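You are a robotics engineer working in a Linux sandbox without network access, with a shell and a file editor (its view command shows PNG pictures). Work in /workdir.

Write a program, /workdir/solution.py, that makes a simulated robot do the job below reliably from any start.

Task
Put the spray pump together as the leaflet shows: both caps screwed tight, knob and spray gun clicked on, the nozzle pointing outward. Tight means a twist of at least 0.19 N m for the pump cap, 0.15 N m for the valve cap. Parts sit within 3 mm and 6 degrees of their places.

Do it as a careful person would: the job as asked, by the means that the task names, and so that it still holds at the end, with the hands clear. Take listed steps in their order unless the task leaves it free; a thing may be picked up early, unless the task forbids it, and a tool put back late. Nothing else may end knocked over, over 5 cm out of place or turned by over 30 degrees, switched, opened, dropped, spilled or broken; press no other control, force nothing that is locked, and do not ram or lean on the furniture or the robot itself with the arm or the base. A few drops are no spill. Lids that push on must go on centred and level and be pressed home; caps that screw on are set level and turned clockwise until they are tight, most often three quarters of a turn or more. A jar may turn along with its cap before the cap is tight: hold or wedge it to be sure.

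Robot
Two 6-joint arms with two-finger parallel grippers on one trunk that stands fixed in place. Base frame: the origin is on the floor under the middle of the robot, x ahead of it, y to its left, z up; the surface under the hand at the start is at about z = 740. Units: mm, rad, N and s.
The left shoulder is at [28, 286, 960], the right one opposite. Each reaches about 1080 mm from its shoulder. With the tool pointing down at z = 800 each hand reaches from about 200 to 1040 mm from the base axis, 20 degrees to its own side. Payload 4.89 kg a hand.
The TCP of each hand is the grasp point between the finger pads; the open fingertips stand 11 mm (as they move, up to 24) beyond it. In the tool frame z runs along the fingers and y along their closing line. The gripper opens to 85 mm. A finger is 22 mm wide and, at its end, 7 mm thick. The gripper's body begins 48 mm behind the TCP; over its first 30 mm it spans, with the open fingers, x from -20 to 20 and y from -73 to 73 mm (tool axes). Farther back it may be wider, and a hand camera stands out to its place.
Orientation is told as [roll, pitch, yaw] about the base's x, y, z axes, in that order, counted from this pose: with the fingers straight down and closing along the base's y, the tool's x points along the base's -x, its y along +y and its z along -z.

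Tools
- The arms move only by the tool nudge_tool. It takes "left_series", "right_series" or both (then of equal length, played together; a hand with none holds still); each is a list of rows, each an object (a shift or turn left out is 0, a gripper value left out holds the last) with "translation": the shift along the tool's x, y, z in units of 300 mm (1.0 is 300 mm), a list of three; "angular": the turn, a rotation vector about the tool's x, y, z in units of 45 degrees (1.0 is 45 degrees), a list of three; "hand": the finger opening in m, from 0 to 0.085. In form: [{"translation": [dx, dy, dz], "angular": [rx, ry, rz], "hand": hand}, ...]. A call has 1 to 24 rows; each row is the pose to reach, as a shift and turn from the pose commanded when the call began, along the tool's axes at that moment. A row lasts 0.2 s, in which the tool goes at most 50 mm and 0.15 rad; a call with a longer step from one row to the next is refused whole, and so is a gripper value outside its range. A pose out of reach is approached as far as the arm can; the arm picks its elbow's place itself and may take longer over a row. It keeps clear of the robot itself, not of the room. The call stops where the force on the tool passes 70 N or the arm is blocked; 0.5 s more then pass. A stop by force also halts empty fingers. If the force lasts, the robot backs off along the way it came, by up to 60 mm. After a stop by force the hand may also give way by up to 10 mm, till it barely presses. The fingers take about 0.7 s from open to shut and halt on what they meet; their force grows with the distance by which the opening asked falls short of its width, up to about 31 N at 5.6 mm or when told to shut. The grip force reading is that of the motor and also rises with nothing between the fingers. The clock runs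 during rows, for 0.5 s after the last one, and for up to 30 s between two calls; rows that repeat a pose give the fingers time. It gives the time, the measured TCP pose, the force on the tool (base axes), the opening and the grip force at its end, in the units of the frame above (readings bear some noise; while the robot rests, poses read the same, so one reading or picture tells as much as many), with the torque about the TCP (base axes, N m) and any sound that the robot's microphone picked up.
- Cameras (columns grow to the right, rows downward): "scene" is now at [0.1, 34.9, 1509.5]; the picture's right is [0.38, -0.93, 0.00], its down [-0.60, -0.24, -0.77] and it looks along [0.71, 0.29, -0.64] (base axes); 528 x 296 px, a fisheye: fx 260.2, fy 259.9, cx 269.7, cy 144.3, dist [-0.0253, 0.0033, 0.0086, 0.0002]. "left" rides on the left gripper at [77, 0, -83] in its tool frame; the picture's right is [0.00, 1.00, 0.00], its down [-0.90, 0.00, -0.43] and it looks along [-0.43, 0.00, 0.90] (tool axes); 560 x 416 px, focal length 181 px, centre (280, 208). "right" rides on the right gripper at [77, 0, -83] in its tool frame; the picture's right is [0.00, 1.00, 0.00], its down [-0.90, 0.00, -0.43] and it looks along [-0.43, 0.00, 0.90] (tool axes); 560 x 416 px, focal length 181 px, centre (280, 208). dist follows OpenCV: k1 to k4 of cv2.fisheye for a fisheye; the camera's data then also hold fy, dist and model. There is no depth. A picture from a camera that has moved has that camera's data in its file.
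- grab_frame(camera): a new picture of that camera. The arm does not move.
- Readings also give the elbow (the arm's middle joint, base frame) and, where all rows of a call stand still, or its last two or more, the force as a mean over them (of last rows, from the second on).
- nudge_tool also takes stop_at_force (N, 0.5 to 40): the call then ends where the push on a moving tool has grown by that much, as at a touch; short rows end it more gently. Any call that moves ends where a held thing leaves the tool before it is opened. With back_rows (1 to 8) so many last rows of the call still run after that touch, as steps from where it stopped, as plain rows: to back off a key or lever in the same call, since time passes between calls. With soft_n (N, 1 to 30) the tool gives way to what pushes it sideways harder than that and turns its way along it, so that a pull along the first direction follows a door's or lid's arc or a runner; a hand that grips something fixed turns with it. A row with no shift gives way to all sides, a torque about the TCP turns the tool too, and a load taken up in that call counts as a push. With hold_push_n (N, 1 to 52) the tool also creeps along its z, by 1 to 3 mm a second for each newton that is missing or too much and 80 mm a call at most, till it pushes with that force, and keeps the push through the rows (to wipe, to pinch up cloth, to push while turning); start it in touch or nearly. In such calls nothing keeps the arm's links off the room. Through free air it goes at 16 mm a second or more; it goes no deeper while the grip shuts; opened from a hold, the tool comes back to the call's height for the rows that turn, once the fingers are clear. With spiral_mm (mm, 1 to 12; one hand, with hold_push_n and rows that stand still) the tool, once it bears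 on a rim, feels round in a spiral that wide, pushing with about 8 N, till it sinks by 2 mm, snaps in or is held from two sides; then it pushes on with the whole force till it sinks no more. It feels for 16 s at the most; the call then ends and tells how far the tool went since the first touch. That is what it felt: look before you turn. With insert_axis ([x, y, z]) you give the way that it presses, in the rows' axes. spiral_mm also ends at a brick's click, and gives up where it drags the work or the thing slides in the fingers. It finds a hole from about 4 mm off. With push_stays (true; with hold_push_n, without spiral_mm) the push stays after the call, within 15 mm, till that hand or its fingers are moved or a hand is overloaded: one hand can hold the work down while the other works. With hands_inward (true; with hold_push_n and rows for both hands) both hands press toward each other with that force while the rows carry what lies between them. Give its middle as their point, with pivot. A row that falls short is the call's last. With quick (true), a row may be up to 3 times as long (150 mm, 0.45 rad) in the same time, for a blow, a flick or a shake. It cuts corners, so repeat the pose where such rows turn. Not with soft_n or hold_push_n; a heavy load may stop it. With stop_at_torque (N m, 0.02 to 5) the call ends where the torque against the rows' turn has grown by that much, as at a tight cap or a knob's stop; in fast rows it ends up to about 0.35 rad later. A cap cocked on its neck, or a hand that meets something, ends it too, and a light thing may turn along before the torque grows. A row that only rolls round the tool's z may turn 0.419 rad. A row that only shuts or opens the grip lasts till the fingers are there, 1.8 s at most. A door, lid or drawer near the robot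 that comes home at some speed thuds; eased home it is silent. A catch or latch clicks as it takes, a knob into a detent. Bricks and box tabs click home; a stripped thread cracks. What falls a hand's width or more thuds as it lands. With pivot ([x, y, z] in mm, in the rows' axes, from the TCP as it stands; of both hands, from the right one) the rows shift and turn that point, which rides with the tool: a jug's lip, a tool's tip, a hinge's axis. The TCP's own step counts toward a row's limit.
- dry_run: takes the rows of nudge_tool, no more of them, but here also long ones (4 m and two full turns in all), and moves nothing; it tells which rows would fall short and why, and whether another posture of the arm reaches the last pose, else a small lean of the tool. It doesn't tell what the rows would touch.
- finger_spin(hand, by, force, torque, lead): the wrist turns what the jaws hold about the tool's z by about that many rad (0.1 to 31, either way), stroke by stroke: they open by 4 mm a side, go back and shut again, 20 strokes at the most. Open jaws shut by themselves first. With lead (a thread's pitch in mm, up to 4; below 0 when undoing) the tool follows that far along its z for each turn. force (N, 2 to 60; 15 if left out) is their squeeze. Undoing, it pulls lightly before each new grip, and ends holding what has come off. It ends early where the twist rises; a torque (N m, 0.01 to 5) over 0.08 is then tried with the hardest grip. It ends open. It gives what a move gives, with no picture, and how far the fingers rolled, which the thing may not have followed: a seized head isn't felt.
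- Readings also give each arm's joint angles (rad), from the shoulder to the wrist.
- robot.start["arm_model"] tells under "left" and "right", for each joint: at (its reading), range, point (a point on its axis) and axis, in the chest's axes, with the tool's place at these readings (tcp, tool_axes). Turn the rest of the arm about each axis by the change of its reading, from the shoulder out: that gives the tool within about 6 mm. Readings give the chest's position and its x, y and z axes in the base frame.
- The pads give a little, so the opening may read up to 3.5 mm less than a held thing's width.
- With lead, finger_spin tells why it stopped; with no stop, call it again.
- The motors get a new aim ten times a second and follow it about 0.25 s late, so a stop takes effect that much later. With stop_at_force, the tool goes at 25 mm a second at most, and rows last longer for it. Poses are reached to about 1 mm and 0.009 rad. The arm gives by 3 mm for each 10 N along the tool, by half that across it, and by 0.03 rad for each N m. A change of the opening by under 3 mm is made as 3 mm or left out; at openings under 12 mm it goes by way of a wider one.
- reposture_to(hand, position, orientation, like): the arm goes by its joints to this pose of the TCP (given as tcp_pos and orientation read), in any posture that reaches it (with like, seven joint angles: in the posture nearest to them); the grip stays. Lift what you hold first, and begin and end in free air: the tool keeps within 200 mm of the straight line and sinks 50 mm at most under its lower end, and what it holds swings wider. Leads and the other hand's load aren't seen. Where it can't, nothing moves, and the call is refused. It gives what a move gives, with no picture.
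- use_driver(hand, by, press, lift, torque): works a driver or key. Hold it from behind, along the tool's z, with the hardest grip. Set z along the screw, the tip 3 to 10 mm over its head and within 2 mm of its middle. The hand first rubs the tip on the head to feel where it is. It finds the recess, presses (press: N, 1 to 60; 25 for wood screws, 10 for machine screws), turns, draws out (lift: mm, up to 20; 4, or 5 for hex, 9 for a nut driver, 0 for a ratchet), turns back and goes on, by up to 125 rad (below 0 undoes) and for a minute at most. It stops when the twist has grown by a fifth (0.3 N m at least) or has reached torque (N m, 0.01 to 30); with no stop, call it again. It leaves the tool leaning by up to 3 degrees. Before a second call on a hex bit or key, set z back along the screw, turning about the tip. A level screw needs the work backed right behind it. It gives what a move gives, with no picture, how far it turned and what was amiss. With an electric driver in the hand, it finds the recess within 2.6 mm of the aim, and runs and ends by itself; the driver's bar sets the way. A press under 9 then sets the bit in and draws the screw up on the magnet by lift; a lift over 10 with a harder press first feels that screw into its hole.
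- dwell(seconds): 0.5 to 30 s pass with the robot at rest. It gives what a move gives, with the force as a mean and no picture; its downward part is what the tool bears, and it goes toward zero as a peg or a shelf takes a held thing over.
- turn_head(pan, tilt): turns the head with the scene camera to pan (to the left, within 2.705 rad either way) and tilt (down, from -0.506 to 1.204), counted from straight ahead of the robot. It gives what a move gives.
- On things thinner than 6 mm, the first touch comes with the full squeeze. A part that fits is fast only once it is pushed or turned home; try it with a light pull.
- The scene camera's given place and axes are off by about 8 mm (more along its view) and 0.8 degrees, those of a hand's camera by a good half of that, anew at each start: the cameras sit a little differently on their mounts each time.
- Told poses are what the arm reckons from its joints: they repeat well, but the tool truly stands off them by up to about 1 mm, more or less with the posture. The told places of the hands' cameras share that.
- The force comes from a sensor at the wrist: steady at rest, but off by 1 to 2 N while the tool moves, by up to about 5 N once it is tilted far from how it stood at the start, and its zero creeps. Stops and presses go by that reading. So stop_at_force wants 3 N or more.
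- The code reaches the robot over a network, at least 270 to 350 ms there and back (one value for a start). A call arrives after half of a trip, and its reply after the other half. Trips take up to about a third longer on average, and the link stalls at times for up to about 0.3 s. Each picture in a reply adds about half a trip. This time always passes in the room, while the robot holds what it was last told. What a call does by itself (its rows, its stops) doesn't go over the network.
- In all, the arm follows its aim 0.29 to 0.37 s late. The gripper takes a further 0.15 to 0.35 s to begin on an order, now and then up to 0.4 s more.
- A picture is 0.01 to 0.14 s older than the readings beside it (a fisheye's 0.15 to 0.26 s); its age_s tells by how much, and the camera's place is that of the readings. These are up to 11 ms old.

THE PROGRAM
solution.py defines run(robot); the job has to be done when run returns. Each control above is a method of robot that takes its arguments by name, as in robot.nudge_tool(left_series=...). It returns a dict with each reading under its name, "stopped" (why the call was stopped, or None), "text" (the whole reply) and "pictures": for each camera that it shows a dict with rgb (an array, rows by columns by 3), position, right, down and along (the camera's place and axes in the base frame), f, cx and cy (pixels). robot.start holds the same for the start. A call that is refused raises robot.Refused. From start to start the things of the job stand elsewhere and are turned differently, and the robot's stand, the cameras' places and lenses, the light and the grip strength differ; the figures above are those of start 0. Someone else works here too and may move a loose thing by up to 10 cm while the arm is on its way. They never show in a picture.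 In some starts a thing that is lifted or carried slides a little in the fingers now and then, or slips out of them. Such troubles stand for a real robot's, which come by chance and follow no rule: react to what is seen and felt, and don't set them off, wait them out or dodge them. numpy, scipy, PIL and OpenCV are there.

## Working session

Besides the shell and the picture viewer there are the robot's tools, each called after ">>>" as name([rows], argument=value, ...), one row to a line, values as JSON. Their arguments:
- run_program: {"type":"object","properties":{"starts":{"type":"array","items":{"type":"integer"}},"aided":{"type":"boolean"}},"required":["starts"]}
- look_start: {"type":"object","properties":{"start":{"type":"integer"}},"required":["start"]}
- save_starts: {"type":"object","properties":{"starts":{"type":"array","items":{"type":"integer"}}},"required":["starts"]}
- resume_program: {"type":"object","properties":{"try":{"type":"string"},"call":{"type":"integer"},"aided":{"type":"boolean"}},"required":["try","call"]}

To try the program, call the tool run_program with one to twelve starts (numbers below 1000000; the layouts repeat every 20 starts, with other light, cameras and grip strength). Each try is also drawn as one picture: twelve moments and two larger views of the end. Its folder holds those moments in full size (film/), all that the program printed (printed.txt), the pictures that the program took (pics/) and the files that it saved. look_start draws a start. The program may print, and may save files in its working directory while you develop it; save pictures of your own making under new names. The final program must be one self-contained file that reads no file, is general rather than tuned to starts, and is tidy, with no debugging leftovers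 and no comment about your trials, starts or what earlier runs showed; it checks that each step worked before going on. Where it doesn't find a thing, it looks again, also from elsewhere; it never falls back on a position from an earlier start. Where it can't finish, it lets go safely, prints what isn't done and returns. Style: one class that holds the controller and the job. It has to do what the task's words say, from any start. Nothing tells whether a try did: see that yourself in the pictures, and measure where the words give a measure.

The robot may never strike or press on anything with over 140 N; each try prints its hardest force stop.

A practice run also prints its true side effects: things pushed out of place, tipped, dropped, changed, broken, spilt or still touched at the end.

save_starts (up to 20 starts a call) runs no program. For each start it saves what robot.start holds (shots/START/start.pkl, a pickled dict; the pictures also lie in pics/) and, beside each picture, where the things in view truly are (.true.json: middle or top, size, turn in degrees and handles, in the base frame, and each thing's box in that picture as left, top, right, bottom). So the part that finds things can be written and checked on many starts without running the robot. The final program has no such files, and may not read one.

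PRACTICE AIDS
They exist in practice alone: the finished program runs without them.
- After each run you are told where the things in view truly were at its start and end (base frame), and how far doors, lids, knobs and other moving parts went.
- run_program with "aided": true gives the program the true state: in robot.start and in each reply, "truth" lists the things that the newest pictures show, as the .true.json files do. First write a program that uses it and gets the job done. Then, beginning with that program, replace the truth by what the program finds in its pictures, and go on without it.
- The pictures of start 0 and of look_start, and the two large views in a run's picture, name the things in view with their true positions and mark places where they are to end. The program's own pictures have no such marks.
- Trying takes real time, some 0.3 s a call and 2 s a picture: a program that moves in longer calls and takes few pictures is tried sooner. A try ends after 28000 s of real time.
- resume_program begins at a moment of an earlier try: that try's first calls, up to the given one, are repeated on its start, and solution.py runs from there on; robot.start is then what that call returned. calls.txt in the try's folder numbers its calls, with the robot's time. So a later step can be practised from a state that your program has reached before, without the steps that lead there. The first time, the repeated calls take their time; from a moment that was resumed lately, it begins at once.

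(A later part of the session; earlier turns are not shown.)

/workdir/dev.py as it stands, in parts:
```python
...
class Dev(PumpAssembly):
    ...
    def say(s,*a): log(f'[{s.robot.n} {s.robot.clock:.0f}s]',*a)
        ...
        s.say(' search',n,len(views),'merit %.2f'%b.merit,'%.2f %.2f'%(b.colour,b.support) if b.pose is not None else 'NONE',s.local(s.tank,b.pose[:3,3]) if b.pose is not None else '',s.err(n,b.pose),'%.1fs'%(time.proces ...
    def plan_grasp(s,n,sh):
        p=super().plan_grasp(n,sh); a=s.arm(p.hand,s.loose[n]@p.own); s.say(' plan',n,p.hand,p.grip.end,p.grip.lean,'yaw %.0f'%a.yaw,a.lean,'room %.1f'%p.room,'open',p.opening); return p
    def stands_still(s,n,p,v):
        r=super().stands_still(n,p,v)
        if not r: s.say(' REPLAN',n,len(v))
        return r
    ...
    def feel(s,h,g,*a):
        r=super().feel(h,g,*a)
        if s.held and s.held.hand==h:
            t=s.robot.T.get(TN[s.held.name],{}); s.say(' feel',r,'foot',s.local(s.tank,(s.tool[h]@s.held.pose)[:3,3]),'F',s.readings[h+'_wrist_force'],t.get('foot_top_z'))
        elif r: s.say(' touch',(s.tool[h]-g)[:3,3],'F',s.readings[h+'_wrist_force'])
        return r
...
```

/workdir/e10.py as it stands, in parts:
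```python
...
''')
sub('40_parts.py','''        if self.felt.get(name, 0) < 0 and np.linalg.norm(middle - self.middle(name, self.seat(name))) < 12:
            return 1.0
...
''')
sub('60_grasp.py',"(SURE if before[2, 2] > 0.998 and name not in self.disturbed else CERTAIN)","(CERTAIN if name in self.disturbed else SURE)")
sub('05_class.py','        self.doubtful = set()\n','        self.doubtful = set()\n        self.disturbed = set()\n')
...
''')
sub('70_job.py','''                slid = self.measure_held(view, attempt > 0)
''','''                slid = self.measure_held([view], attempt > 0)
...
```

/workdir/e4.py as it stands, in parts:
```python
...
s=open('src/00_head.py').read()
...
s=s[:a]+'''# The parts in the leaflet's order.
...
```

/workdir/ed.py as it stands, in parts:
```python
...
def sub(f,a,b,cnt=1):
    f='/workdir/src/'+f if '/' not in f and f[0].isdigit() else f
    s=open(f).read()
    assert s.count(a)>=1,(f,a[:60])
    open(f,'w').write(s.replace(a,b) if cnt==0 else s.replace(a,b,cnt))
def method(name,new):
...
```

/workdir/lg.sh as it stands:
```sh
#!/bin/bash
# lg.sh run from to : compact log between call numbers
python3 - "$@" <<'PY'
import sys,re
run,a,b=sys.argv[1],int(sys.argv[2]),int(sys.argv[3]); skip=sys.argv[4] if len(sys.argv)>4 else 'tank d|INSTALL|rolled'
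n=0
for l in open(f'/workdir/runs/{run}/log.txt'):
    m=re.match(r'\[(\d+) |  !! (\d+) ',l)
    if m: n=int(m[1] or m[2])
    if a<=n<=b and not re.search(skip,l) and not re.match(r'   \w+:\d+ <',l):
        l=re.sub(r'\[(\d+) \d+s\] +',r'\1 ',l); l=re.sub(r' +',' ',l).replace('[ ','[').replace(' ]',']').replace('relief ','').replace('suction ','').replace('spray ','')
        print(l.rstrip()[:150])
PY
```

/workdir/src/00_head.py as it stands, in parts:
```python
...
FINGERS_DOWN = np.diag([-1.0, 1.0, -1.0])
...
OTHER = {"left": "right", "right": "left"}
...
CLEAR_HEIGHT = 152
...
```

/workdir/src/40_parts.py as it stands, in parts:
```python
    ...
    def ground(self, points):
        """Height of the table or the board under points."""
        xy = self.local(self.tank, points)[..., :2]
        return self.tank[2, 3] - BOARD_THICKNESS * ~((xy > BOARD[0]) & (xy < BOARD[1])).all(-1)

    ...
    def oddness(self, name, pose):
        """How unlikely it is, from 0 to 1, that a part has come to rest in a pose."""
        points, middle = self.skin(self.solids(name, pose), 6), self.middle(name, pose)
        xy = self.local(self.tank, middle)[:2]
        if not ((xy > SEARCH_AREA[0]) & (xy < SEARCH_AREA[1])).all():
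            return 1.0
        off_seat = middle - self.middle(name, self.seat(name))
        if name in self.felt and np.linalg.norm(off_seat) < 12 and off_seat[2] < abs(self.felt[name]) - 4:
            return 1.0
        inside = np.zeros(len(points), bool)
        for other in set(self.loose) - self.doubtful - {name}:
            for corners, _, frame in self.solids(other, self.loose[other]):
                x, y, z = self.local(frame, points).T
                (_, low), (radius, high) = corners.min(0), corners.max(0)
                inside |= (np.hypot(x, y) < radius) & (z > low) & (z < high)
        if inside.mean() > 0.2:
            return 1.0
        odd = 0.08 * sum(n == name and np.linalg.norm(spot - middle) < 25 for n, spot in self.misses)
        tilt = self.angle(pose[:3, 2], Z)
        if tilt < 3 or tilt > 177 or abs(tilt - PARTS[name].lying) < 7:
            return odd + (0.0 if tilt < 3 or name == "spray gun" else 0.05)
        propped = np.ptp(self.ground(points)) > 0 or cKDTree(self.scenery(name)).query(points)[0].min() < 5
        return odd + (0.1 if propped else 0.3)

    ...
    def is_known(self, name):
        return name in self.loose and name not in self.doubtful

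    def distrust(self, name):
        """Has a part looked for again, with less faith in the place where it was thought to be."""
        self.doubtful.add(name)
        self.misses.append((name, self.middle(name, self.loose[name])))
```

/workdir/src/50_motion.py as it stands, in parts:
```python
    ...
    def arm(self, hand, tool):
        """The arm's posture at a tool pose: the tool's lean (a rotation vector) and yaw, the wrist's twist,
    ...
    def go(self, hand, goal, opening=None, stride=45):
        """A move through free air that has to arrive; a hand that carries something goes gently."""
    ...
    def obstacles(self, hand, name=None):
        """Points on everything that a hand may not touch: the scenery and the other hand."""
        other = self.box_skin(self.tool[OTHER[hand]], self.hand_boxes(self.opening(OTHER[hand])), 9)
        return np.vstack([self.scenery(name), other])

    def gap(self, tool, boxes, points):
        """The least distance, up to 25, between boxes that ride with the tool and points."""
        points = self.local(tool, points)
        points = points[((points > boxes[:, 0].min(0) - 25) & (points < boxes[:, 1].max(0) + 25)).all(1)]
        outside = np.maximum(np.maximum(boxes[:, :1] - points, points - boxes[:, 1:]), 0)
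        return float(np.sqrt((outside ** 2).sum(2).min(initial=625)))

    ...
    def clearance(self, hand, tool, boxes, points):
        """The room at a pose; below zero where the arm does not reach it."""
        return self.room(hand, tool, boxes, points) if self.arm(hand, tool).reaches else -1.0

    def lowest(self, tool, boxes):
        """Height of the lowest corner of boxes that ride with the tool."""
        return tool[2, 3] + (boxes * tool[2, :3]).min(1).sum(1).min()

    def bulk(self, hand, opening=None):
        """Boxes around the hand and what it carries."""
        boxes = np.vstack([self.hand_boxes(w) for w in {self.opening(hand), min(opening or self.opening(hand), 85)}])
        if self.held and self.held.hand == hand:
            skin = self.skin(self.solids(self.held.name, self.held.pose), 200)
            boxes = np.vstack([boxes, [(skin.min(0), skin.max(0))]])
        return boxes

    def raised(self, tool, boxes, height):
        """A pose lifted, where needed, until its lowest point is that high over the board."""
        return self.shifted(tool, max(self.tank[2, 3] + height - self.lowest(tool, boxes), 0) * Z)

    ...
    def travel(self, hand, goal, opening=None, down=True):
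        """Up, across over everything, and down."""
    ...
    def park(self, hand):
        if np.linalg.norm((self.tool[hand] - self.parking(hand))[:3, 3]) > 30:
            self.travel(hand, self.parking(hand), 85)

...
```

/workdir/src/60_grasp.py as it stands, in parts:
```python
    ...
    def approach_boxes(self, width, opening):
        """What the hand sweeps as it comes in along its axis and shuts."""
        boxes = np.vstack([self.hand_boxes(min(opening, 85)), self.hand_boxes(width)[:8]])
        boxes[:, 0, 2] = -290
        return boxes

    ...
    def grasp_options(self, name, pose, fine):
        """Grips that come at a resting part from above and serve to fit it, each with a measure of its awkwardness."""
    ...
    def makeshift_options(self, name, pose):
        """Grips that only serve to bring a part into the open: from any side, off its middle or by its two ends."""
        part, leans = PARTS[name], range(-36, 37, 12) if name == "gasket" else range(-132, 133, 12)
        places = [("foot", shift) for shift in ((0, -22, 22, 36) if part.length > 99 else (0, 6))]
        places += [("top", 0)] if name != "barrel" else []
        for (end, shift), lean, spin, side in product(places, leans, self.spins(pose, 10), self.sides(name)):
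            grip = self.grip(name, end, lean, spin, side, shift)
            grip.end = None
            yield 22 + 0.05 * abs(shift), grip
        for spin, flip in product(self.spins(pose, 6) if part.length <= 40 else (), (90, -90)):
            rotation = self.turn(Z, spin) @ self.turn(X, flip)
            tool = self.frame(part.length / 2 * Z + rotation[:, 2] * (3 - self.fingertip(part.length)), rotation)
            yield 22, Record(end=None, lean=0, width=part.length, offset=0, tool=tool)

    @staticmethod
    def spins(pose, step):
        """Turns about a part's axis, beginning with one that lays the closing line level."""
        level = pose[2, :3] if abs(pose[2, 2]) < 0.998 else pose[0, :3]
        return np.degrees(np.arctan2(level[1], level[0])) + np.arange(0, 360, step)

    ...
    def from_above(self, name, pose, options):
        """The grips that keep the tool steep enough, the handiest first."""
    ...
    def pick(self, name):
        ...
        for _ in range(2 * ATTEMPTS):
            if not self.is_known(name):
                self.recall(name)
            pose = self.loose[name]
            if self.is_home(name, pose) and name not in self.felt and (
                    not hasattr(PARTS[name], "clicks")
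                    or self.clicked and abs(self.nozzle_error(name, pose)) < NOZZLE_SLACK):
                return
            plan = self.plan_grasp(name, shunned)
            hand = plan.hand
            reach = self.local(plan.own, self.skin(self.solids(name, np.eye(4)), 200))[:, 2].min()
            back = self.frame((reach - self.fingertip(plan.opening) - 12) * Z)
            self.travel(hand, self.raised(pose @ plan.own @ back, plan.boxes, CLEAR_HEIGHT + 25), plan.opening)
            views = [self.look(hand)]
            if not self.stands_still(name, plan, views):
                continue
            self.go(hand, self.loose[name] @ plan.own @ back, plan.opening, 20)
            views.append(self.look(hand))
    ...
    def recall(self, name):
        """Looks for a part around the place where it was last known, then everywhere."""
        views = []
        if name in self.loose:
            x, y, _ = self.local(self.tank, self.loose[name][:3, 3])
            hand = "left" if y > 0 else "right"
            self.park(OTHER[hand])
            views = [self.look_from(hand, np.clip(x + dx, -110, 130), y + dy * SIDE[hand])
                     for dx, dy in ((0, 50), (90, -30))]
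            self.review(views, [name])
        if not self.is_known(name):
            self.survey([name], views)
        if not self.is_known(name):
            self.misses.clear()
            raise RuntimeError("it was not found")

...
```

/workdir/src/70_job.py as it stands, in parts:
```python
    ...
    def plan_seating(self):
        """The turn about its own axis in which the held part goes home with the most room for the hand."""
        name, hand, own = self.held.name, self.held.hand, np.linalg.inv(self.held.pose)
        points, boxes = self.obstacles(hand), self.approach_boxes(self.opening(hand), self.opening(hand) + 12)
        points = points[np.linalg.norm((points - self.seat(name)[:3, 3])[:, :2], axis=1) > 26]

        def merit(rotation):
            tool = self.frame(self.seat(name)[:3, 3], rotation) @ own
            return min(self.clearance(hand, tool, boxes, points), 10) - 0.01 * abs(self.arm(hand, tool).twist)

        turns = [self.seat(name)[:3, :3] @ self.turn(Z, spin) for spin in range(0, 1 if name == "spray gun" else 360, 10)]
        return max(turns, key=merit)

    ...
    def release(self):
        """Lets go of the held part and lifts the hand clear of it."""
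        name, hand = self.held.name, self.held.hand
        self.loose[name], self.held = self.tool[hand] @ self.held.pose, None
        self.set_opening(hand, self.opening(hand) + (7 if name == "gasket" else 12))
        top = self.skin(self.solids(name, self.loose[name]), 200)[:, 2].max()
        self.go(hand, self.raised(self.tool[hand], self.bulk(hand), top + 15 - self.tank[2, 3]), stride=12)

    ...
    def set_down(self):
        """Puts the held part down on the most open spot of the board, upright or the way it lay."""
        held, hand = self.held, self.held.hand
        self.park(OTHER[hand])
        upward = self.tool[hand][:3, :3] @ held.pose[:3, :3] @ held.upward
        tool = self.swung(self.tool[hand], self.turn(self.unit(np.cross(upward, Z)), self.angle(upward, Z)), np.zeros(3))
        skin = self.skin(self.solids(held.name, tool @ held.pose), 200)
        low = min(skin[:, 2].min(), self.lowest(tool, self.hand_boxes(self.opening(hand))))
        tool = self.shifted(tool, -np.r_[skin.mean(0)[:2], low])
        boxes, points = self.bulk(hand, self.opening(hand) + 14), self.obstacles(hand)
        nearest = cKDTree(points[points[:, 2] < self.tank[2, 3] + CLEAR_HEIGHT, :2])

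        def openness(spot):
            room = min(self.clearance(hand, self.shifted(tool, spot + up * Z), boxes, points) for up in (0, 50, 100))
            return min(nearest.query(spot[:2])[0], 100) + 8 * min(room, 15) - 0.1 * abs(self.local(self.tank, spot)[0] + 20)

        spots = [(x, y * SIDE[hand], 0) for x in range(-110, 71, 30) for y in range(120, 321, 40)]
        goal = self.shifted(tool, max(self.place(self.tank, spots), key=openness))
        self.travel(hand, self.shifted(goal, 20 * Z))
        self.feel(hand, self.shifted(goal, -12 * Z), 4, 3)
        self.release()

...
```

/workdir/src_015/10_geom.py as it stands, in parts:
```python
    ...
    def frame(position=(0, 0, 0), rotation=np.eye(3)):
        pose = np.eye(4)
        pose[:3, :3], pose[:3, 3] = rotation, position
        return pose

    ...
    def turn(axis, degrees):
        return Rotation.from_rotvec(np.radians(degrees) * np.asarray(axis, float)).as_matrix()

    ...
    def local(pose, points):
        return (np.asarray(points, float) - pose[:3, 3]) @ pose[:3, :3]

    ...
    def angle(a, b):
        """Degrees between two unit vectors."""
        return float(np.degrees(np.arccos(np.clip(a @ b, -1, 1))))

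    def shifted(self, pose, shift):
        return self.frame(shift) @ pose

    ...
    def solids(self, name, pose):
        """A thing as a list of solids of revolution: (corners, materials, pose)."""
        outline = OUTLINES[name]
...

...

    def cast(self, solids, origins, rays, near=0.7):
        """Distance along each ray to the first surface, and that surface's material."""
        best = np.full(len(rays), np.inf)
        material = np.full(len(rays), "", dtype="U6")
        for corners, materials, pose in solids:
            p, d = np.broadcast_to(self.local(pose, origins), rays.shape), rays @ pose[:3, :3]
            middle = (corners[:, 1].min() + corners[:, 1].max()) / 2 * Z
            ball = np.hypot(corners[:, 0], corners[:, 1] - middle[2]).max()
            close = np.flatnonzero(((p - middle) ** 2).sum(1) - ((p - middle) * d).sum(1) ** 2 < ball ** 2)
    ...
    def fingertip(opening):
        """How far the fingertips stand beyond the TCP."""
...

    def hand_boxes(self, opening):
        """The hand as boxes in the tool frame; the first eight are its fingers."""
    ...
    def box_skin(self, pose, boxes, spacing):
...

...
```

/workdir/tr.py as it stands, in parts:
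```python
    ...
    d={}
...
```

```bash
cd /workdir && n=$(grep "TOSS spray gun" runs/016_start24/log.txt | sed 's/\[\([0-9]*\) .*/\1/'); ./lg.sh 016_start24 $n 903 'tank d|INSTALL|rolled|search (piston|suction|knob|barrel|pump)' | cut -c1-130 | awk 'NR<=48'; echo ...; ./lg.sh 016_start24 780 903 'tank d|INSTALL|rolled' | cut -c1-130 | tail -32
```

```text
480 TOSS gun [-23.7 193.8 48.7] tilt 76
PRINT gun: tossed
488 search gun 2 merit 0.77 0.78 0.77 [21.4 201.9 16.9] err [0.7 0.8 0.7] tilt 90.1/90 yaw -2.1/-3.0 4.9s
488 plan gun left foot 90 yaw 88 [-1.3 -35. 0.] room 4.3 open 49.6
490 search gun 3 merit 0.79 0.81 0.77 [21.1 202. 16.9] err [0.7 0.9 1.5] tilt 89.3/90 yaw -2.2/-3.0 5.8s
492 search gun 4 merit 0.74 0.76 0.73 [20.9 202.2 16.1] err [0.7 1. 1.4] tilt 88.7/90 yaw -2.4/-3.0 7.8s
494 touch [-5.1 -0.5 7.2] F [0.4, -0.7, 2.4]
495 plan gun left None 84 yaw -95 [-6. -29.6 0.] room 14.1 open 50.5
499 search gun 1 merit 0.79 0.84 0.74 [21.2 202.7 16.4] err [1.1 1.3 0.6] tilt 89.8/90 yaw -3.1/-3.0 1.6s
501 search gun 2 merit 0.77 0.80 0.75 [20.8 202.8 16.8] err [0.6 1.5 1.7] tilt 89.7/90 yaw -2.6/-3.0 3.4s
503 touch [-2.9 0.5 4.8] F [0.4, -1.0, 3.2]
504 plan gun left foot 90 yaw 87 [-1.4 -35. 0.] room 4.2 open 49.6
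508 search gun 1 merit 0.83 0.85 0.81 [21.2 202.4 15.8] err [1. 1.3 1.2] tilt 88.4/90 yaw -2.4/-3.0 1.5s
510 search gun 2 merit 0.75 0.75 0.75 [20.8 202.6 15.9] err [0.7 1.3 1.3] tilt 88.2/90 yaw -2.6/-3.0 2.9s
512 touch [-3.1 -0.2 5.6] F [0.2, -1.1, 2.4]
513 plan gun left foot -90 yaw -93 [0.1 -30.1 0.] room 2.1 open 49.6
517 search gun 1 merit 0.80 0.86 0.74 [20.5 202.7 17.2] err [0.4 1.3 1.] tilt 90.2/90 yaw -3.3/-3.0 1.5s
519 search gun 2 merit 0.78 0.82 0.74 [20.6 202.5 17.6] err [0.4 1.2 1.9] tilt 90.1/90 yaw -2.9/-3.0 3.0s
521 touch [-1.9 -0.4 2.3] F [0.1, -1.3, 2.8]
522 plan gun left foot 90 yaw 87 [-2.2 -34.9 0.] room 4.3 open 49.6
526 search gun 1 merit 0.83 0.84 0.81 [20.6 202.2 17.2] err [0.6 0.9 2.4] tilt 88.7/90 yaw -2.8/-3.0 2.1s
528 search gun 2 merit 0.75 0.75 0.75 [20.6 202.7 15.6] err [0.8 1.4 1.1] tilt 88.0/90 yaw -2.9/-3.0 4.4s
528 REPLAN gun 2
528 plan gun left None -84 yaw 85 [-6.1 -29.5 0.] room 14.3 open 50.5
531 search gun 3 merit 0.75 0.78 0.73 [20.3 202.4 16.1] err [0.4 1.1 1.5] tilt 88.8/90 yaw -3.0/-3.0 6.0s
533 search gun 4 merit 0.71 0.74 0.68 [20.2 202.2 16.8] err [0.2 0.9 1.6] tilt 89.7/90 yaw -2.9/-3.0 8.0s
535 touch [-2.5 1.3 4.5] F [0.4, -1.0, 2.8]
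536 plan gun left foot -90 yaw -93 [-1.7 -35. 0.] room 4.2 open 49.6
540 search gun 1 merit 0.81 0.85 0.78 [20.7 202.6 17.3] err [0.4 1.3 1.] tilt 90.8/90 yaw -2.8/-3.0 1.4s
542 search gun 2 merit 0.76 0.80 0.73 [20.6 202.6 17.5] err [0.4 1.3 1.8] tilt 90.2/90 yaw -2.7/-3.0 3.4s
544 touch [-3.3 0.3 4.7] F [0.8, -0.9, 1.7]
545 plan gun left foot 90 yaw 87 [-1.8 -35. 0.] room 4.3 open 49.6
549 search gun 1 merit 0.82 0.84 0.79 [20.6 202.1 16.6] err [0.4 0.9 1.7] tilt 88.7/90 yaw -2.3/-3.0 1.6s
551 search gun 2 merit 0.75 0.77 0.72 [20.5 202.4 15.6] err [0.4 1.2 1.1] tilt 88.0/90 yaw -2.6/-3.0 3.9s
553 touch [-5.3 -0.1 7.2] F [0.0, -1.0, 3.1]
554 plan gun left None 84 yaw -95 [-6. -29.6 0.] room 14.3 open 50.5
558 search gun 1 merit 0.82 0.85 0.80 [20.9 202.6 16.6] err [0.8 1.2 0.6] tilt 90.5/90 yaw -3.1/-3.0 1.5s
560 search gun 2 merit 0.78 0.81 0.76 [20.6 202.8 16.9] err [0.4 1.6 1.9] tilt 89.8/90 yaw -2.5/-3.0 3.2s
562 touch [-3. 0.2 4.4] F [0.3, -1.1, 3.4]
563 plan gun left foot 90 yaw 87 [-1.4 -35. 0.] room 4.2 open 49.6
567 search gun 1 merit 0.82 0.84 0.80 [20.8 202.1 15.7] err [0.7 0.9 1.2] tilt 88.0/90 yaw -2.5/-3.0 1.4s
567 REPLAN gun 1
567 plan gun left None -84 yaw 85 [-5.7 -29.6 0.] room 13.9 open 50.5
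569 search gun 2 merit 0.81 0.84 0.78 [20.8 201.8 16.6] err [0.6 0.7 1.6] tilt 89.2/90 yaw -2.4/-3.0 3.1s
571 search gun 3 merit 0.77 0.79 0.75 [20.5 201.8 17.3] err [0.3 0.5 2.] tilt 89.7/90 yaw -2.7/-3.0 4.7s
573 touch [-2.8 0.6 4.2] F [0.3, -0.8, 4.5]
574 plan gun left foot -90 yaw -93 [-2. -34.9 0.] room 4.3 open 49.6
578 search gun 1 merit 0.84 0.87 0.80 [20.6 202.7 18.] err [0.2 1.4 1.3] tilt 91.0/90 yaw -2.7/-3.0 1.5s
...
830 plan gun left None -84 yaw 85 [-5.9 -29.6 0.] room 14.0 open 50.5
833 search gun 3 merit 0.62 0.80 0.75 [20.4 202.1 16.2] err [0.4 0.8 1.6] tilt 88.6/90 yaw -2.8/-3.0 4.1s
835 search gun 4 merit 0.57 0.77 0.70 [20. 202. 17.3] err [0. 0.6 2.] tilt 90.2/90 yaw -3.1/-3.0 5.3s
837 touch [-3. 0.5 4.4] F [-0.1, -1.2, 3.4]
838 plan gun left foot -90 yaw -93 [-2.1 -34.9 0.] room 4.3 open 49.6
842 search gun 1 merit 0.68 0.87 0.80 [20.4 202.7 17.6] err [0.2 1.2 1.3] tilt 90.7/90 yaw -3.1/-3.0 1.7s
844 search gun 2 merit 0.59 0.79 0.72 [20.7 202.6 17.4] err [0.4 1.4 1.6] tilt 90.2/90 yaw -2.7/-3.0 3.1s
846 touch [-4.4 0.1 5.6] F [0.5, -1.0, 4.2]
847 plan gun left foot 90 yaw 87 [-1.8 -35. 0.] room 4.3 open 49.6
851 search gun 1 merit 0.66 0.85 0.79 [20.6 202. 16.5] err [0.7 0.7 1.9] tilt 88.5/90 yaw -2.8/-3.0 1.2s
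853 search gun 2 merit 0.59 0.76 0.74 [20.7 202.2 16.1] err [0.7 0.9 1.4] tilt 88.6/90 yaw -2.8/-3.0 2.5s
855 touch [-5.1 0.1 6.7] F [0.5, -0.8, 3.5]
856 plan gun left foot -90 yaw -93 [-0.4 -30. 0.] room 2.1 open 49.6
860 search gun 1 merit 0.64 0.86 0.74 [20.6 202.9 16.9] err [0.6 1.5 1.2] tilt 90.1/90 yaw -3.1/-3.0 1.1s
862 search gun 2 merit 0.62 0.82 0.74 [20.7 202.7 17.6] err [0.5 1.5 2.2] tilt 90.1/90 yaw -2.7/-3.0 2.8s
864 touch [-1.1 -0.3 1.8] F [0.6, -1.5, 2.1]
866 take gun left w 30.8 [-13.6 0. 16.2] err [-1.6 1.6 1.8] tilt 90.7/90 yaw -2.8/-3.0
866 handover [-30. 228.1 128.9] cost 1.0 0 [0. 0. 53.2] giver [-45. 0. 0.] 63 taker [45. -0. 0.] -40 0.3s
870 held gun [-0.4 0.9 0.7] w 30.8 d [-0.4 -0. 0.6] 0.7 err [0.9 1.1 2.9] tilt 45.0/45 yaw -150.0/-150.0
873 held gun SLID [-0. -1. -0.] w 30.8 d [-0.6 -0.2 1.2] 2.6 err [0.5 -0.2 0.2] tilt 47.5/45 yaw -150.0/-150.0
876 take gun right w 31.3 [0.4 -0. 53.] err [1. -0.2 -0.7] tilt 48.1/46 yaw -150.1/-151.0
885 held gun [-0.9 -0.1 0.7] w 31.3 d [0.1 -0.5 0.2] 0.7 err [-0.1 -0.4 0.3] tilt 1.0/2 yaw -92.3/-93.0
889 feel True foot [0.6 -65.1 130.8] F [-1.5, 2.5, -1.0] [882.0, 945.0]
 !! 890 2596.3 the right tool went since the first touch: [-0.9, 0.4, -0.1]
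891 press 9 {'spiral_mm': 3} [-0.2 -65.9 117.2] F [1.0, -1.0, 1.8]
892 feel True foot [-0.5 -65.2 117.6] F [0.2, 1.0, 1.5] [869.0, 931.0]
894 press 22 {} [-0.1 -64.9 116.8] F [0.6, 0.5, 1.0]
 !! 895 2604.5 heard: snap
896 press 32 {} [0. -65. 115.8] F [1.8, 1.5, -0.4]
902 inspect gun [0.1 -65.7 115.9] err [0.4 -0.9 -0.4] tilt 0.2/0 yaw -91.4/-92.0 [868.0, 929.0] 0.81 -0.07
PRINT The pump is put together.
903 END
```

```bash
cd /workdir && cat t10.py && cat > e12.py <<'E'
from ed import *
sub('70_job.py','self.opening(hand) + (7 if name == "gasket" else 12))','self.opening(hand) + 15)')
sub('70_job.py','self.approach_boxes(self.opening(hand), self.opening(hand) + 12)','self.approach_boxes(self.opening(hand), self.opening(hand) + 15)')
sub('70_job.py','self.bulk(hand, self.opening(hand) + 14)','self.bulk(hand, self.opening(hand) + 15)')
sub('70_job.py','self.lowest(tool, self.hand_boxes(self.opening(hand))))','self.lowest(tool, self.hand_boxes(self.opening(hand) + 15)))')
sub('60_grasp.py','''        for spin, flip in product(self.spins(pose, 6) if part.length <= 40 else (), (90, -90)):
            rotation = self.turn(Z, spin) @ self.turn(X, flip)
            tool = self.frame(part.length / 2 * Z + rotation[:, 2] * (3 - self.fingertip(part.length)), rotation)
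            yield 22, Record(end=None, lean=0, width=part.length, offset=0, tool=tool)
''','''        depth = {"gasket": -15, "pump cap": -14}.get(name, 3)
        for spin, flip in product(self.spins(pose, 6) if part.length < 70 else (), (90, -90)):
            rotation = self.turn(Z, spin) @ self.turn(X, flip)
            tool = self.frame(part.length / 2 * Z + rotation[:, 2] * (depth - self.fingertip(part.length)), rotation)
            yield 22, Record(end=None, lean=0, width=part.length, offset=0, tool=tool)
''')
method('plan_grasp','''
    def hand_for(self, pose):
        """The hand on a pose's side of the tank; the other one is moved out of its way."""
        hand = "left" if self.local(self.tank, pose[:3, 3])[1] > 0 else "right"
        self.park(OTHER[hand])
        return hand

    def sunk(self, tool, boxes):
        """How far the fingers must be raised to stay off the ground."""
        corners = self.box_skin(tool, boxes[::4], 1e3)
        return (self.ground(corners) + 1.2 - corners[:, 2]).max()

    def plan_grasp(self, name, shunned):
        """The hand, grip and opening that leave the most room, with the least lean; None if there is no room."""
        pose = self.loose[name]
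        hand, best = self.hand_for(pose), Record(cost=np.inf, room=0)
        points = self.obstacles(hand, name)
        points = points[np.linalg.norm(points - pose[:3, 3], axis=1) < 450]
        for options in (self.grasp_options(name, pose, False), self.grasp_options(name, pose, True),
                        self.makeshift_options(name, pose)):
            for effort, grip in self.from_above(name, pose, options):
                level = pose @ grip.tool
                effort += (0.012 * abs(self.arm(hand, level).twist)
                           + 6 * sum(np.abs(level[:3, :3] - old[:3, :3]).max() < 0.4 for old in shunned))
                for spare in () if effort - 20 > best.cost else (16,) if name == "gasket" else (20, 10):
                    sunk = max(self.sunk(level, self.hand_boxes(w)[:8]) for w in (grip.width, grip.width + spare))
                    if sunk > 3:
                        continue
                    tool = self.shifted(level, max(sunk, 0) * Z)
                    boxes = self.approach_boxes(grip.width, grip.width + spare)
                    room = self.clearance(hand, tool, boxes, points)
                    for up in (30, 60, 90, 120) if room > 1 and self.angle(-Z, tool[:3, 2]) > 3 else ():
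                        room = min(room, self.clearance(hand, self.shifted(tool, up * Z), boxes, points))
                    cost = effort + 3 * (spare == 10) - 0.5 * min(room, 10) - 3 * min(room, 5)
                    if room > 1 and cost < best.cost:
                        best = Record(cost=cost, hand=hand, grip=grip, own=np.linalg.inv(pose) @ tool, room=room,
                                      opening=grip.width + spare, boxes=boxes)
            if best.room > 4:
                break
        return best if np.isfinite(best.cost) else None

    def plan_shove(self, name, hand):
        """Where shut fingertips can come down beside a part, and the way in which they can push it into the open."""
        skin, points = self.skin(self.solids(name, self.loose[name]), 4), self.obstacles(hand, name)
        low, middle, boxes = skin[:, 2].min(), skin.mean(0), self.approach_boxes(0, 0)
        around = cKDTree(points[points[:, 2] > low + 3])
        best = Record(merit=-np.inf)
        for heading in range(0, 360, 15):
            way = self.turn(Z, heading) @ X
            gaps = [around.query(skin + step * way)[0] for step in (0, 8, 16, 24, 32)]
            if max((gap < 3.5).sum() for gap in gaps[1:]) > (gaps[0] < 3.5).sum() + 4:
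                continue
            for height, yaw, lean in product({low + 3, middle[2] - 2}, range(0, 360, 90), (0, 20, -20)):
                rotation = self.turn(Z, heading + yaw) @ self.turn(Y, lean) @ FINGERS_DOWN
                tool = self.frame((*middle[:2], height + 0.2 * abs(lean)) - self.fingertip(0) * rotation[:, 2], rotation)
                back = next(d for d in range(6, 200, 4) if self.gap(self.shifted(tool, -d * way), boxes, skin) > 3)
                tool = self.shifted(tool, -back * way)
                merit = min(gaps[-1].min(), 25) - 0.1 * abs(lean) - 0.1 * back + 4 * way @ self.tank[:3, 0]
                if merit + 12 > best.merit and self.sunk(tool, self.hand_boxes(0)[:8]) < 1:
                    room = min(self.clearance(hand, self.shifted(tool, shift), boxes, points)
                               for shift in (0 * way, 18 * way, 36 * way, 50 * Z, 100 * Z))
                    if room > 1.5 and merit + 2 * min(room, 6) > best.merit:
                        best = Record(merit=merit + 2 * min(room, 6), tool=tool, way=way)
        if np.isinf(best.merit):
            raise RuntimeError("there is no room to grasp it")
        return best

    def shove(self, name):
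        """Pushes a part that cannot be grasped where it lies a little way aside."""
        hand = self.hand_for(self.loose[name])
        self.distrust(name)
        plan = self.plan_shove(name, hand)
        self.travel(hand, self.raised(plan.tool, self.hand_boxes(0), CLEAR_HEIGHT), 0)
        self.go(hand, self.shifted(plan.tool, 25 * Z), stride=20)
        if not self.feel(hand, plan.tool, 4):
            self.feel(hand, self.shifted(plan.tool, 36 * plan.way), 6, 3)
        self.go(hand, self.shifted(self.tool[hand], 40 * Z - 3 * plan.way), stride=12)
''')
sub('60_grasp.py','''            plan = self.plan_grasp(name, shunned)
''','''            plan = self.plan_grasp(name, shunned) if len(shunned) < 3 else None
            if plan is None:
                shunned = []
                self.shove(name)
                continue
''')
sub('60_grasp.py','''            x, y, _ = self.local(self.tank, self.loose[name][:3, 3])
            hand = "left" if y > 0 else "right"
            self.park(OTHER[hand])
''','''            hand, (x, y, _) = self.hand_for(self.loose[name]), self.local(self.tank, self.loose[name][:3, 3])
''')
sub('dev.py',"p=super().plan_grasp(n,sh); a=","p=super().plan_grasp(n,sh)\n        if p is None: s.say(' NOROOM',n); return p\n        a=")
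sub('dev.py',"    def stands_still(","    def plan_shove(s,n,h):\n        p=super().plan_shove(n,h); s.say(' SHOVE',n,s.local(s.tank,p.tool[:3,3]),p.way,'%.1f'%p.merit); return p\n    def stands_still(")
E
python3 e12.py && python3 build.py && python3 lint.py
```

```text
# random resting poses near things: how often is there a grasp?
from off import *
from tr import truth
import sys
rng=np.random.default_rng(int(sys.argv[1])); res={}
for it in range(int(sys.argv[2])):
    s=rng.integers(20); T=truth(s); j=job(); j.tank=j.frame([*T['pump tank']['centre'][:2],752]); j.readings={h+'_grip_width':85 for h in HANDS}; j.tool={h:j.parking(h) for h in HANDS}
    names=list(PARTS); k=it%9; n=names[k]
    for m in names[:k]: j.fitted[m]=np.linalg.inv(j.tank)@j.seat(m)
    for m in names[k+1:]:
        if TN[m] in T and truepose(j,m,T) is not None: j.loose[m]=truepose(j,m,T)
    tree=cKDTree(j.scenery(n))
    while 1:
        B=j.attitudes(n); b=B[0] if (rng.random()<(0.3 if PARTS[n].length<99 else 0) or n in('gasket','spray gun')) else B[1]; R=b[rng.integers(len(b))]
        P=j.frame((0,0,0),R); sk=j.skin(j.solids(n,P),3); xy=rng.uniform((-130,-230),(110,230))
        P=j.shifted(P,j.place(j.tank,(*xy,0))-np.r_[sk.mean(0)[:2],sk[:,2].min()]); sk=j.skin(j.solids(n,P),3)
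        d=tree.query(sk)[0].min(); L=j.local(j.tank,sk)
        if 3<d<8 and not (np.abs(L[:,:2])<(52,96)).all(1).any() and not ((np.abs(L[:,:2])<(69,57)).all(1)&(L[:,2]<21)).any(): break
    j.loose[n]=P; t=time.time()
    try: p=j.plan_grasp(n,[]); r='proper' if p.grip.end else 'makeshift'; x='room %.1f'%p.room
    except RuntimeError: r='NONE'; x=''
    res.setdefault(n,[]).append(r)
    if r=='NONE': print(s,n,r,x,xy.round(),'axis',P[:3,2].round(1),'%.1fs'%(time.time()-t),flush=True)
for n,r in res.items(): print(n,{k:r.count(k) for k in set(r)})
unused: set()
```

```bash
cd /workdir && python3 - <<'E'
s=open('t10.py').read()
s=s.replace("""    try: p=j.plan_grasp(n,[]); r='proper' if p.grip.end else 'makeshift'; x='room %.1f'%p.room
    except RuntimeError: r='NONE'; x=''
""","""    p=j.plan_grasp(n,[]); x=''
    if p: r='proper' if p.grip.end else 'makeshift'
    else:
        t=time.time()
        try: p=j.plan_shove(n,j.hand_for(P)); r='shove'; x='%s %.1f'%(p.way,p.merit)
        except RuntimeError: r='NONE'
""").replace("if r=='NONE':","if r in('NONE','shove'):").replace("3<d<8","2<d<5")
open('t10.py','w').write(s)
E
(timeout 500 python3 t10.py 1 72 > o1.txt 2>&1 &  timeout 500 python3 t10.py 2 72 > o2.txt 2>&1; wait); cat o1.txt o2.txt
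```

```text
18 relief valve NONE  [ 77. -60.] axis [-0.5 -0.9  0. ] 5.1s
12 gasket NONE  [  59. -205.] axis [ 0. -0. -1.] 0.1s
0 gasket NONE  [  60. -206.] axis [0. 0. 1.] 0.1s
10 valve cap NONE  [103.  -7.] axis [0.9 0.5 0. ] 5.7s
16 valve cap NONE  [101.  92.] axis [ 0.7 -0.7  0. ] 8.1s
14 relief valve NONE  [-28. 131.] axis [0.7 0.7 0. ] 6.7s
9 relief valve NONE  [  77. -198.] axis [ 0. -0. -1.] 5.2s
relief valve {'NONE': 3, 'proper': 2, 'makeshift': 3}
valve cap {'NONE': 2, 'proper': 1, 'makeshift': 5}
gasket {'proper': 6, 'NONE': 2}
barrel {'proper': 4, 'makeshift': 4}
piston {'proper': 7, 'makeshift': 1}
pump cap {'proper': 4, 'makeshift': 4}
knob {'proper': 7, 'makeshift': 1}
suction tube {'proper': 3, 'makeshift': 5}
spray gun {'proper': 4, 'makeshift': 4}
2 relief valve NONE  [-110.  -40.] axis [ 0. -0. -1.] 8.2s
3 valve cap shove [-0.87  0.5   0.  ] 23.8 [  65. -171.] axis [-0.5  0.9  0. ] 6.6s
3 relief valve NONE  [-80.  11.] axis [0. 1. 0.] 11.7s
9 valve cap NONE  [-72. -77.] axis [ 0. -1.  0.] 6.3s
16 barrel shove [-0.26 -0.97  0.  ] 25.9 [  67. -109.] axis [0.9 0.5 0.1] 13.9s
0 valve cap shove [-0.97  0.26  0.  ] 1.6 [  9. 133.] axis [-0.3  1.   0. ] 10.6s
7 barrel shove [-0. -1.  0.] 7.9 [-90. -24.] axis [ 0.  -1.   0.1] 14.3s
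18 knob shove [0.26 0.97 0.  ] 14.5 [ 91. -13.] axis [0.4 0.8 0.4] 12.3s
relief valve {'proper': 2, 'NONE': 2, 'makeshift': 4}
valve cap {'shove': 2, 'proper': 2, 'NONE': 1, 'makeshift': 3}
gasket {'proper': 8}
barrel {'shove': 2, 'proper': 5, 'makeshift': 1}
piston {'proper': 4, 'makeshift': 4}
pump cap {'proper': 7, 'makeshift': 1}
knob {'shove': 1, 'proper': 6, 'makeshift': 1}
suction tube {'proper': 4, 'makeshift': 4}
spray gun {'proper': 5, 'makeshift': 3}
```

```bash
cd /workdir && cat > e13.py <<'E'
from ed import *
sub('40_parts.py','''        inside = np.zeros(len(points), bool)
        for other in set(self.loose) - self.doubtful - {name}:
            for corners, _, frame in self.solids(other, self.loose[other]):
                x, y, z = self.local(frame, points).T
                (_, low), (radius, high) = corners.min(0), corners.max(0)
                inside |= (np.hypot(x, y) < radius) & (z > low) & (z < high)
        if inside.mean() > 0.2:
            return 1.0
''','''        known = [s for n, own in self.loose.items() if n != name and self.is_known(n) for s in self.solids(n, own)]
        if self.within(known, points).mean() > 0.2:
            return 1.0
''')
sub('10_geom.py','''    def cast(self''','''    def within(self, solids, points):
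        """Which points lie in the cylinders that enclose solids."""
        inside = np.zeros(len(points), bool)
        for corners, _, pose in solids:
            x, y, z = self.local(pose, points).T
            (_, low), (radius, high) = corners.min(0), corners.max(0)
            inside |= (np.hypot(x, y) < radius) & (z > low) & (z < high)
        return inside

    def cast(self''')
method('plan_shove','''
    def plan_shove(self, name, hand):
        """Where shut fingertips can come down beside a part, and the way in which they can push it into the open."""
        solids, points = self.solids(name, self.loose[name]), self.obstacles(hand, name)
        skin, boxes = self.skin(solids, 4), self.approach_boxes(0, 0)
        low, middle = skin[:, 2].min(), skin.mean(0)
        points = points[np.linalg.norm(points - middle, axis=1) < 450]
        around, best = points[points[:, 2] > low + 3], Record(merit=-np.inf)
        for heading in range(0, 360, 15):
            way, aside = self.turn(Z, heading).T[:2]
            blocked = [self.within(solids, around - step * way).sum() for step in range(0, 33, 4)]
            if max(blocked) > blocked[0] + 2:
                continue
            gain = min(cKDTree(around).query(skin + 32 * way)[0].min(), 25) + 4 * way @ self.tank[:3, 0]
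            for height, offset, yaw, lean in product({low + 3, middle[2] - 2}, (0, 8, -8), range(0, 360, 90),
                                                     (0, 20, -20)):
                merit = gain - 0.1 * abs(lean) - 0.3 * abs(offset)
                if merit + 12 < best.merit:
                    continue
                rotation = self.turn(Z, heading + yaw) @ self.turn(Y, lean) @ FINGERS_DOWN
                tips = np.r_[middle[:2], height + 0.2 * abs(lean)] + offset * aside
                tool = self.frame(tips - self.fingertip(0) * rotation[:, 2], rotation)
                while self.gap(tool, boxes, skin) < 3:
                    tool = self.shifted(tool, -4 * way)
                room = min(self.clearance(hand, self.shifted(tool, shift), boxes, points)
                           for shift in (0 * way, 18 * way, 36 * way, 50 * Z, 100 * Z))
                merit += 2 * min(room, 6)
                if room > 1.5 and merit > best.merit and self.sunk(tool, self.hand_boxes(0)[:8]) < 1:
                    best = Record(merit=merit, tool=tool, way=way)
        if np.isinf(best.merit) or name in self.engaged:
            raise RuntimeError("there is no room to grasp it")
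        return best
''')
E
python3 e13.py && (timeout 560 python3 t10.py 1 72 > o1.txt 2>&1 &  timeout 560 python3 t10.py 2 72 > o2.txt 2>&1; wait); grep -hv "{" o1.txt o2.txt
```

```text
18 relief valve NONE  [ 77. -60.] axis [-0.5 -0.9  0. ] 22.2s
12 gasket NONE  [  59. -205.] axis [ 0. -0. -1.] 30.7s
0 gasket NONE  [  60. -206.] axis [0. 0. 1.] 30.7s
10 valve cap NONE  [103.  -7.] axis [0.9 0.5 0. ] 22.2s
16 valve cap NONE  [101.  92.] axis [ 0.7 -0.7  0. ] 22.7s
14 relief valve shove [-0.26 -0.97  0.  ] 1.2 [-28. 131.] axis [0.7 0.7 0. ] 20.7s
9 relief valve NONE  [  77. -198.] axis [ 0. -0. -1.] 15.9s
2 relief valve NONE  [-110.  -40.] axis [ 0. -0. -1.] 29.6s
3 valve cap shove [-0.71  0.71  0.  ] 29.8 [  65. -171.] axis [-0.5  0.9  0. ] 15.6s
3 relief valve shove [0. 1. 0.] 12.6 [-80.  11.] axis [0. 1. 0.] 32.2s
9 valve cap shove [-0.87  0.5   0.  ] 17.0 [-72. -77.] axis [ 0. -1.  0.] 23.2s
16 barrel shove [-0.26 -0.97  0.  ] 32.8 [  67. -109.] axis [0.9 0.5 0.1] 18.5s
0 valve cap shove [-0.71  0.71  0.  ] 16.7 [  9. 133.] axis [-0.3  1.   0. ] 24.3s
7 barrel shove [-0. -1.  0.] 15.7 [-90. -24.] axis [ 0.  -1.   0.1] 41.9s
18 knob shove [0.5  0.87 0.  ] 23.4 [ 91. -13.] axis [0.4 0.8 0.4] 30.5s
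```

```bash
cd /workdir && for r in 22 25 29; do echo == $r; ./lg.sh 016_start$r 52 999 'tank d|INSTALL|rolled|held|touch|rise|press|feel|inspect|twist|handover|PRINT|snap' | awk '/TOSS/{k=1} k' | sed 's/ merit//; s/ yaw.*room/ room/; s/ open.*//; s/ [0-9.]*s$//' | cut -c1-100 | awk '/TOSS/{c=0} {c++} c<=9' | head -52; done
```

```text
== 22
63 TOSS valve [-22.6 -294.1 60.9] tilt 70
71 search valve 2 0.63 0.53 0.76 [-28.8 -302.1 -0.] err [-0.9 1.2 0.6] tilt 0.0/0
71 search valve 2 0.63 0.53 0.76 [-28.8 -302.1 -0.] err [-0.9 1.2 0.6] tilt 0.0/0
71 plan valve right top 0 room 25.0
73 search valve 3 0.63 0.51 0.77 [-28.6 -302.4 -0.] err [-0.7 0.9 0.6] tilt 0.0/0
75 search valve 4 0.67 0.62 0.73 [-28.4 -303.1 -0.] err [-0.5 0.2 0.6] tilt 0.0/0
79 take valve right w 12.5 [0.4 0. 43.9] err [-0.5 0.6 0.6] tilt 0.1/0
99 plan valve cap right top 0 room 20.2
103 GONE valve cap err [-21.6 93.7 0.6] tilt 0.0/0
116 TOSS valve cap [-15.7 -289.8 27.9] tilt 70
125 search valve cap 2 0.87 0.95 0.88 [-19.4 -292.2 14.3] err [-0.1 1.3 0.7] tilt 90.8/90
125 plan valve cap right foot -90 room 25.0
133 take valve cap right w 27.5 [-1.9 -0. 12.6] err [0.1 0.5 -1.4] tilt 91.7/90
136 TOSS valve cap [-21.5 -287.7 73.7] tilt 157
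144 search valve cap 2 0.78 0.92 0.76 [-33.7 -286.6 28.] err [-0.2 0.3 0.6] tilt 180.0/180
144 plan valve cap right foot 30 room 10.1
146 search valve cap 3 0.76 0.92 0.72 [-33.6 -286.7 28.1] err [-0.1 0.2 0.7] tilt 180.0/180
148 search valve cap 4 0.70 0.88 0.64 [-33.3 -286.9 28.2] err [0.3 0. 0.8] tilt 180.0/180
152 take valve cap right w 27.5 [0.6 -0. 15.1] err [0.9 -0.2 0.9] tilt 179.6/179
161 take valve cap left w 27.5 [8.4 0. 35.2] err [-0.8 -1.1 0.2] tilt 89.1/88
201 TIGHT 0.27 valve cap 11
211 plan gasket left top 0 room 24.6
251 TOSS barrel [-20.7 -139.7 28.4] tilt 60
258 search barrel 2 0.73 0.76 0.82 [-22.2 -154.4 16.8] err [-0.7 0.4 0.] tilt 86.2/86
258 plan barrel right foot -90 room 1.7
260 search barrel 3 0.73 0.80 0.76 [-22. -154.9 15.] err [-0.6 0.1 -0.3] tilt 84.6/86
262 search barrel 4 0.66 0.75 0.68 [-22.2 -154.7 15.7] err [-0.7 0.2 0.1] tilt 84.9/86
266 take barrel right w 33.5 [-44.7 -0. 10.9] err [-0.1 -0.1 1.2] tilt 84.5/86
277 take barrel left w 36.5 [-0.5 0. 124.3] err [-0.6 0.2 0.1] tilt 46.5/47
300 plan piston left top 0 room 25.0
308 take piston left w 12.0 [1.2 0. 134.4] err [-0.4 0.3 -0.1] tilt 0.3/0
311 TOSS piston [-26.8 250.8 27.6] tilt 80
319 search piston 2 0.83 0.90 0.86 [-25.1 257.8 14.3] err [-0.5 -1.3 0.6] tilt 93.6/94
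319 plan piston left foot 90 room 21.7
321 search piston 3 0.81 0.91 0.81 [-24.8 257.9 14.] err [-0.2 -1.2 0.1] tilt 93.9/94
323 search piston 4 0.76 0.85 0.77 [-24.6 259.4 11.9] err [0.2 0.4 0.] tilt 92.1/94
327 take piston left w 12.0 [51.8 -0. 20.8] err [-0. 0.5 0.2] tilt 91.9/94
337 take piston right w 12.0 [1. -0. 133.3] err [-0.6 -0.9 0.3] tilt 46.6/47
360 plan pump cap left top 0 room 25.0
368 take pump cap left w 56.0 [0.1 0. 36.] err [-0.5 -0.1 0.6] tilt 0.1/0
422 TOSS knob [-54. -213. 32.6] tilt 75
430 search knob 2 0.78 0.94 0.73 [-62.2 -205. 11.7] err [-0. 1.4 1.3] tilt 65.7/63
430 plan knob right top 32 room 22.9
432 search knob 3 0.79 0.94 0.75 [-62.2 -205. 10.8] err [0. 1.3 0.2] tilt 66.1/63
434 search knob 4 0.79 0.94 0.76 [-62.3 -204.9 11.9] err [0.1 1.1 1.1] tilt 67.1/63
438 take knob right w 41.5 [-14.3 -0. 36.6] err [0.4 0.4 1.5] tilt 67.9/64
462 plan tube right top 0 room 25.0
470 take tube right w 12.8 [0.5 -0. 147.2] err [-0.2 0.1 0.8] tilt 0.8/0
489 plan gun right foot 90 room 25.0
== 25
63 TOSS valve [31.9 -259.4 66.2] tilt 70
71 search valve 2 0.71 0.63 0.81 [24.3 -267.1 -0.] err [-0.9 0.4 0.6] tilt 0.0/0
71 plan valve right top 0 room 9.8
73 search valve 3 0.68 0.57 0.81 [25. -267.1 -0.] err [-0.3 0.4 0.6] tilt 0.0/0
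75 search valve 4 0.67 0.56 0.81 [25. -267.1 0.] err [-0.3 0.4 0.6] tilt 0.0/0
79 take valve right w 12.1 [-0.1 0. 43.2] err [0. 0.4 0.6] tilt 0.0/1
98 plan valve cap right top 0 room 25.0
106 take valve cap right w 27.5 [-0.1 -0. 33.2] err [0.2 0.5 0.6] tilt 0.1/0
109 TOSS valve cap [-3.2 -263.8 78.8] tilt 70
117 search valve cap 2 0.83 0.86 0.91 [-48.6 -264.6 28.1] err [-0.9 0.7 0.7] tilt 180.0/180
117 plan valve cap right foot 30 room 13.1
119 search valve cap 3 0.81 0.85 0.86 [-48.4 -264.7 28.2] err [-0.7 0.6 0.8] tilt 180.0/180
121 search valve cap 4 0.73 0.82 0.73 [-48.2 -264.9 28.3] err [-0.5 0.4 0.9] tilt 180.0/180
125 take valve cap right w 27.9 [1. -0. 15.1] err [0.3 -0.3 1.] tilt 179.8/179
128 TOSS valve cap [-22.3 -232.2 41.1] tilt 155
135 search valve cap 2 0.88 0.91 0.96 [-13.6 -235.1 28.1] err [0.1 0.2 0.7] tilt 180.0/180
135 plan valve cap right foot -30 room 14.3
139 search valve cap 4 0.84 0.94 0.85 [-14.2 -235.4 28.1] err [-0.5 -0. 0.7] tilt 180.0/180
143 take valve cap right w 27.5 [-1.2 0. 15.6] err [-0.5 -1. 0.7] tilt 179.9/179
153 take valve cap left w 27.5 [-8.4 0. 34.6] err [0.6 -0.8 0.3] tilt 86.2/87
187 TIGHT 0.30 valve cap 4
197 plan gasket left top 0 room 10.3
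205 take gasket left w 9.7 [0.2 19.2 29.8] err [-0.1 -0.2 -0.3] tilt 0.2/3
238 TOSS barrel [-47.9 263. 28.8] tilt 60
246 search barrel 2 0.75 0.80 0.80 [-59.3 251.4 18.1] err [0.2 0.7 1.6] tilt 85.8/86
246 plan barrel left foot -90 room 25.0
248 search barrel 3 0.75 0.85 0.75 [-59.3 251. 17.4] err [0.2 0.4 1.1] tilt 85.6/86
250 search barrel 4 0.76 0.85 0.78 [-59.6 250.8 15.7] err [0. 0.2 0.5] tilt 84.4/86
254 take barrel left w 33.7 [-44.3 -0. 10.6] err [-0.7 -0.1 0.9] tilt 84.4/86
263 take barrel right w 36.3 [-0.4 0. 124.1] err [-0.1 -0.3 1.] tilt 46.8/47
285 plan piston left top 0 room 25.0
293 take piston left w 12.1 [-1. 0. 134.8] err [0.2 -0.4 -0.2] tilt 0.1/1
296 TOSS piston [1.3 299. 20.5] tilt 65
303 search piston 2 0.80 0.94 0.76 [4.2 310.6 14.9] err [-0.5 -1.2 3.2] tilt 94.5/97
303 plan piston left foot 90 room 25.0
305 search piston 3 0.78 0.93 0.73 [4.2 310. 16.1] err [-0.4 -2.1 1.7] tilt 96.7/97
307 search piston 4 0.73 0.86 0.71 [4.8 311.1 14.6] err [0.4 -0.7 3.9] tilt 93.6/97
311 take piston left w 11.7 [50.9 -0. 20.4] err [-0.5 -0.5 3.5] tilt 94.0/97
321 take piston right w 11.7 [0.2 -0. 133.9] err [1.5 2.6 -2.4] tilt 47.4/48
344 plan pump cap left top 0 room 25.0
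352 take pump cap left w 56.1 [0. -0. 36.3] err [-0.1 0.5 0.5] tilt 0.0/0
== 29
184 TOSS barrel [-38.7 272.9 30.2] tilt 65
192 search barrel 2 0.74 0.73 0.85 [-50.3 267.6 15.3] err [-0.5 -0.7 -0.4] tilt 85.2/86
192 plan barrel left foot -90 room 25.0
194 search barrel 3 0.77 0.80 0.83 [-50.7 267.4 13.7] err [-0.8 -0.9 -0.9] tilt 84.1/86
196 search barrel 4 0.74 0.77 0.80 [-50.4 267.5 15.3] err [-0.5 -0.9 -0.1] tilt 84.8/86
200 take barrel left w 34.0 [-44.6 -0. 10.5] err [-0.7 -0.1 0.7] tilt 84.4/86
209 take barrel right w 36.8 [0.4 -0. 123.1] err [-0.6 0.1 -0.3] tilt 46.1/47
234 plan piston left top 0 room 25.0
242 take piston left w 12.0 [0.6 -0. 134.2] err [1. -0.3 0.2] tilt 0.0/0
271 TOSS pump cap [-22.2 190. 33.8] tilt 70
278 search pump cap 2 0.83 0.94 0.82 [-22. 198.7 27.1] err [-0.3 0.3 -1.] tilt 89.6/90
278 plan pump cap left foot -90 room 13.8
280 search pump cap 3 0.80 0.92 0.80 [-21.8 198.5 27.2] err [-0.1 0.1 -1.] tilt 89.8/90
282 search pump cap 4 0.79 0.88 0.81 [-21.6 198.2 27.6] err [0.1 -0.1 -0.7] tilt 90.5/90
286 take pump cap left w 55.9 [-6.4 -0. 7.5] err [0.3 -0.4 0.1] tilt 91.0/90
296 take pump cap right w 55.9 [-0.3 0. 45.8] err [1.1 0.1 -0.4] tilt 44.7/44
333 TIGHT 0.37 pump cap 4
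343 plan knob right top 0 room 14.4
354 TOSS knob [-29.3 -198. 38.4] tilt 60
362 search knob 2 0.70 0.86 0.65 [1. -202.4 12.7] err [0.7 1.9 2.1] tilt 67.2/63
362 plan knob right foot -90 room 7.0
364 search knob 3 0.69 0.87 0.63 [0.8 -202.1 14.4] err [0.2 2.1 3.6] tilt 67.6/63
366 search knob 4 0.68 0.87 0.62 [0.4 -203. 12.7] err [0. 1.5 2.6] tilt 65.3/63
370 take knob right w 23.2 [-5.4 0. 16.7] err [-1.2 3.9 3.1] tilt 63.8/63
382 take knob left w 41.2 [0. -0. 41.8] err [0.4 -0.3 -0.2] tilt 45.0/45
404 plan tube right top 0 room 25.0
412 take tube right w 12.8 [0.2 0. 146.8] err [-0.3 0. 1.1] tilt 0.3/0
```

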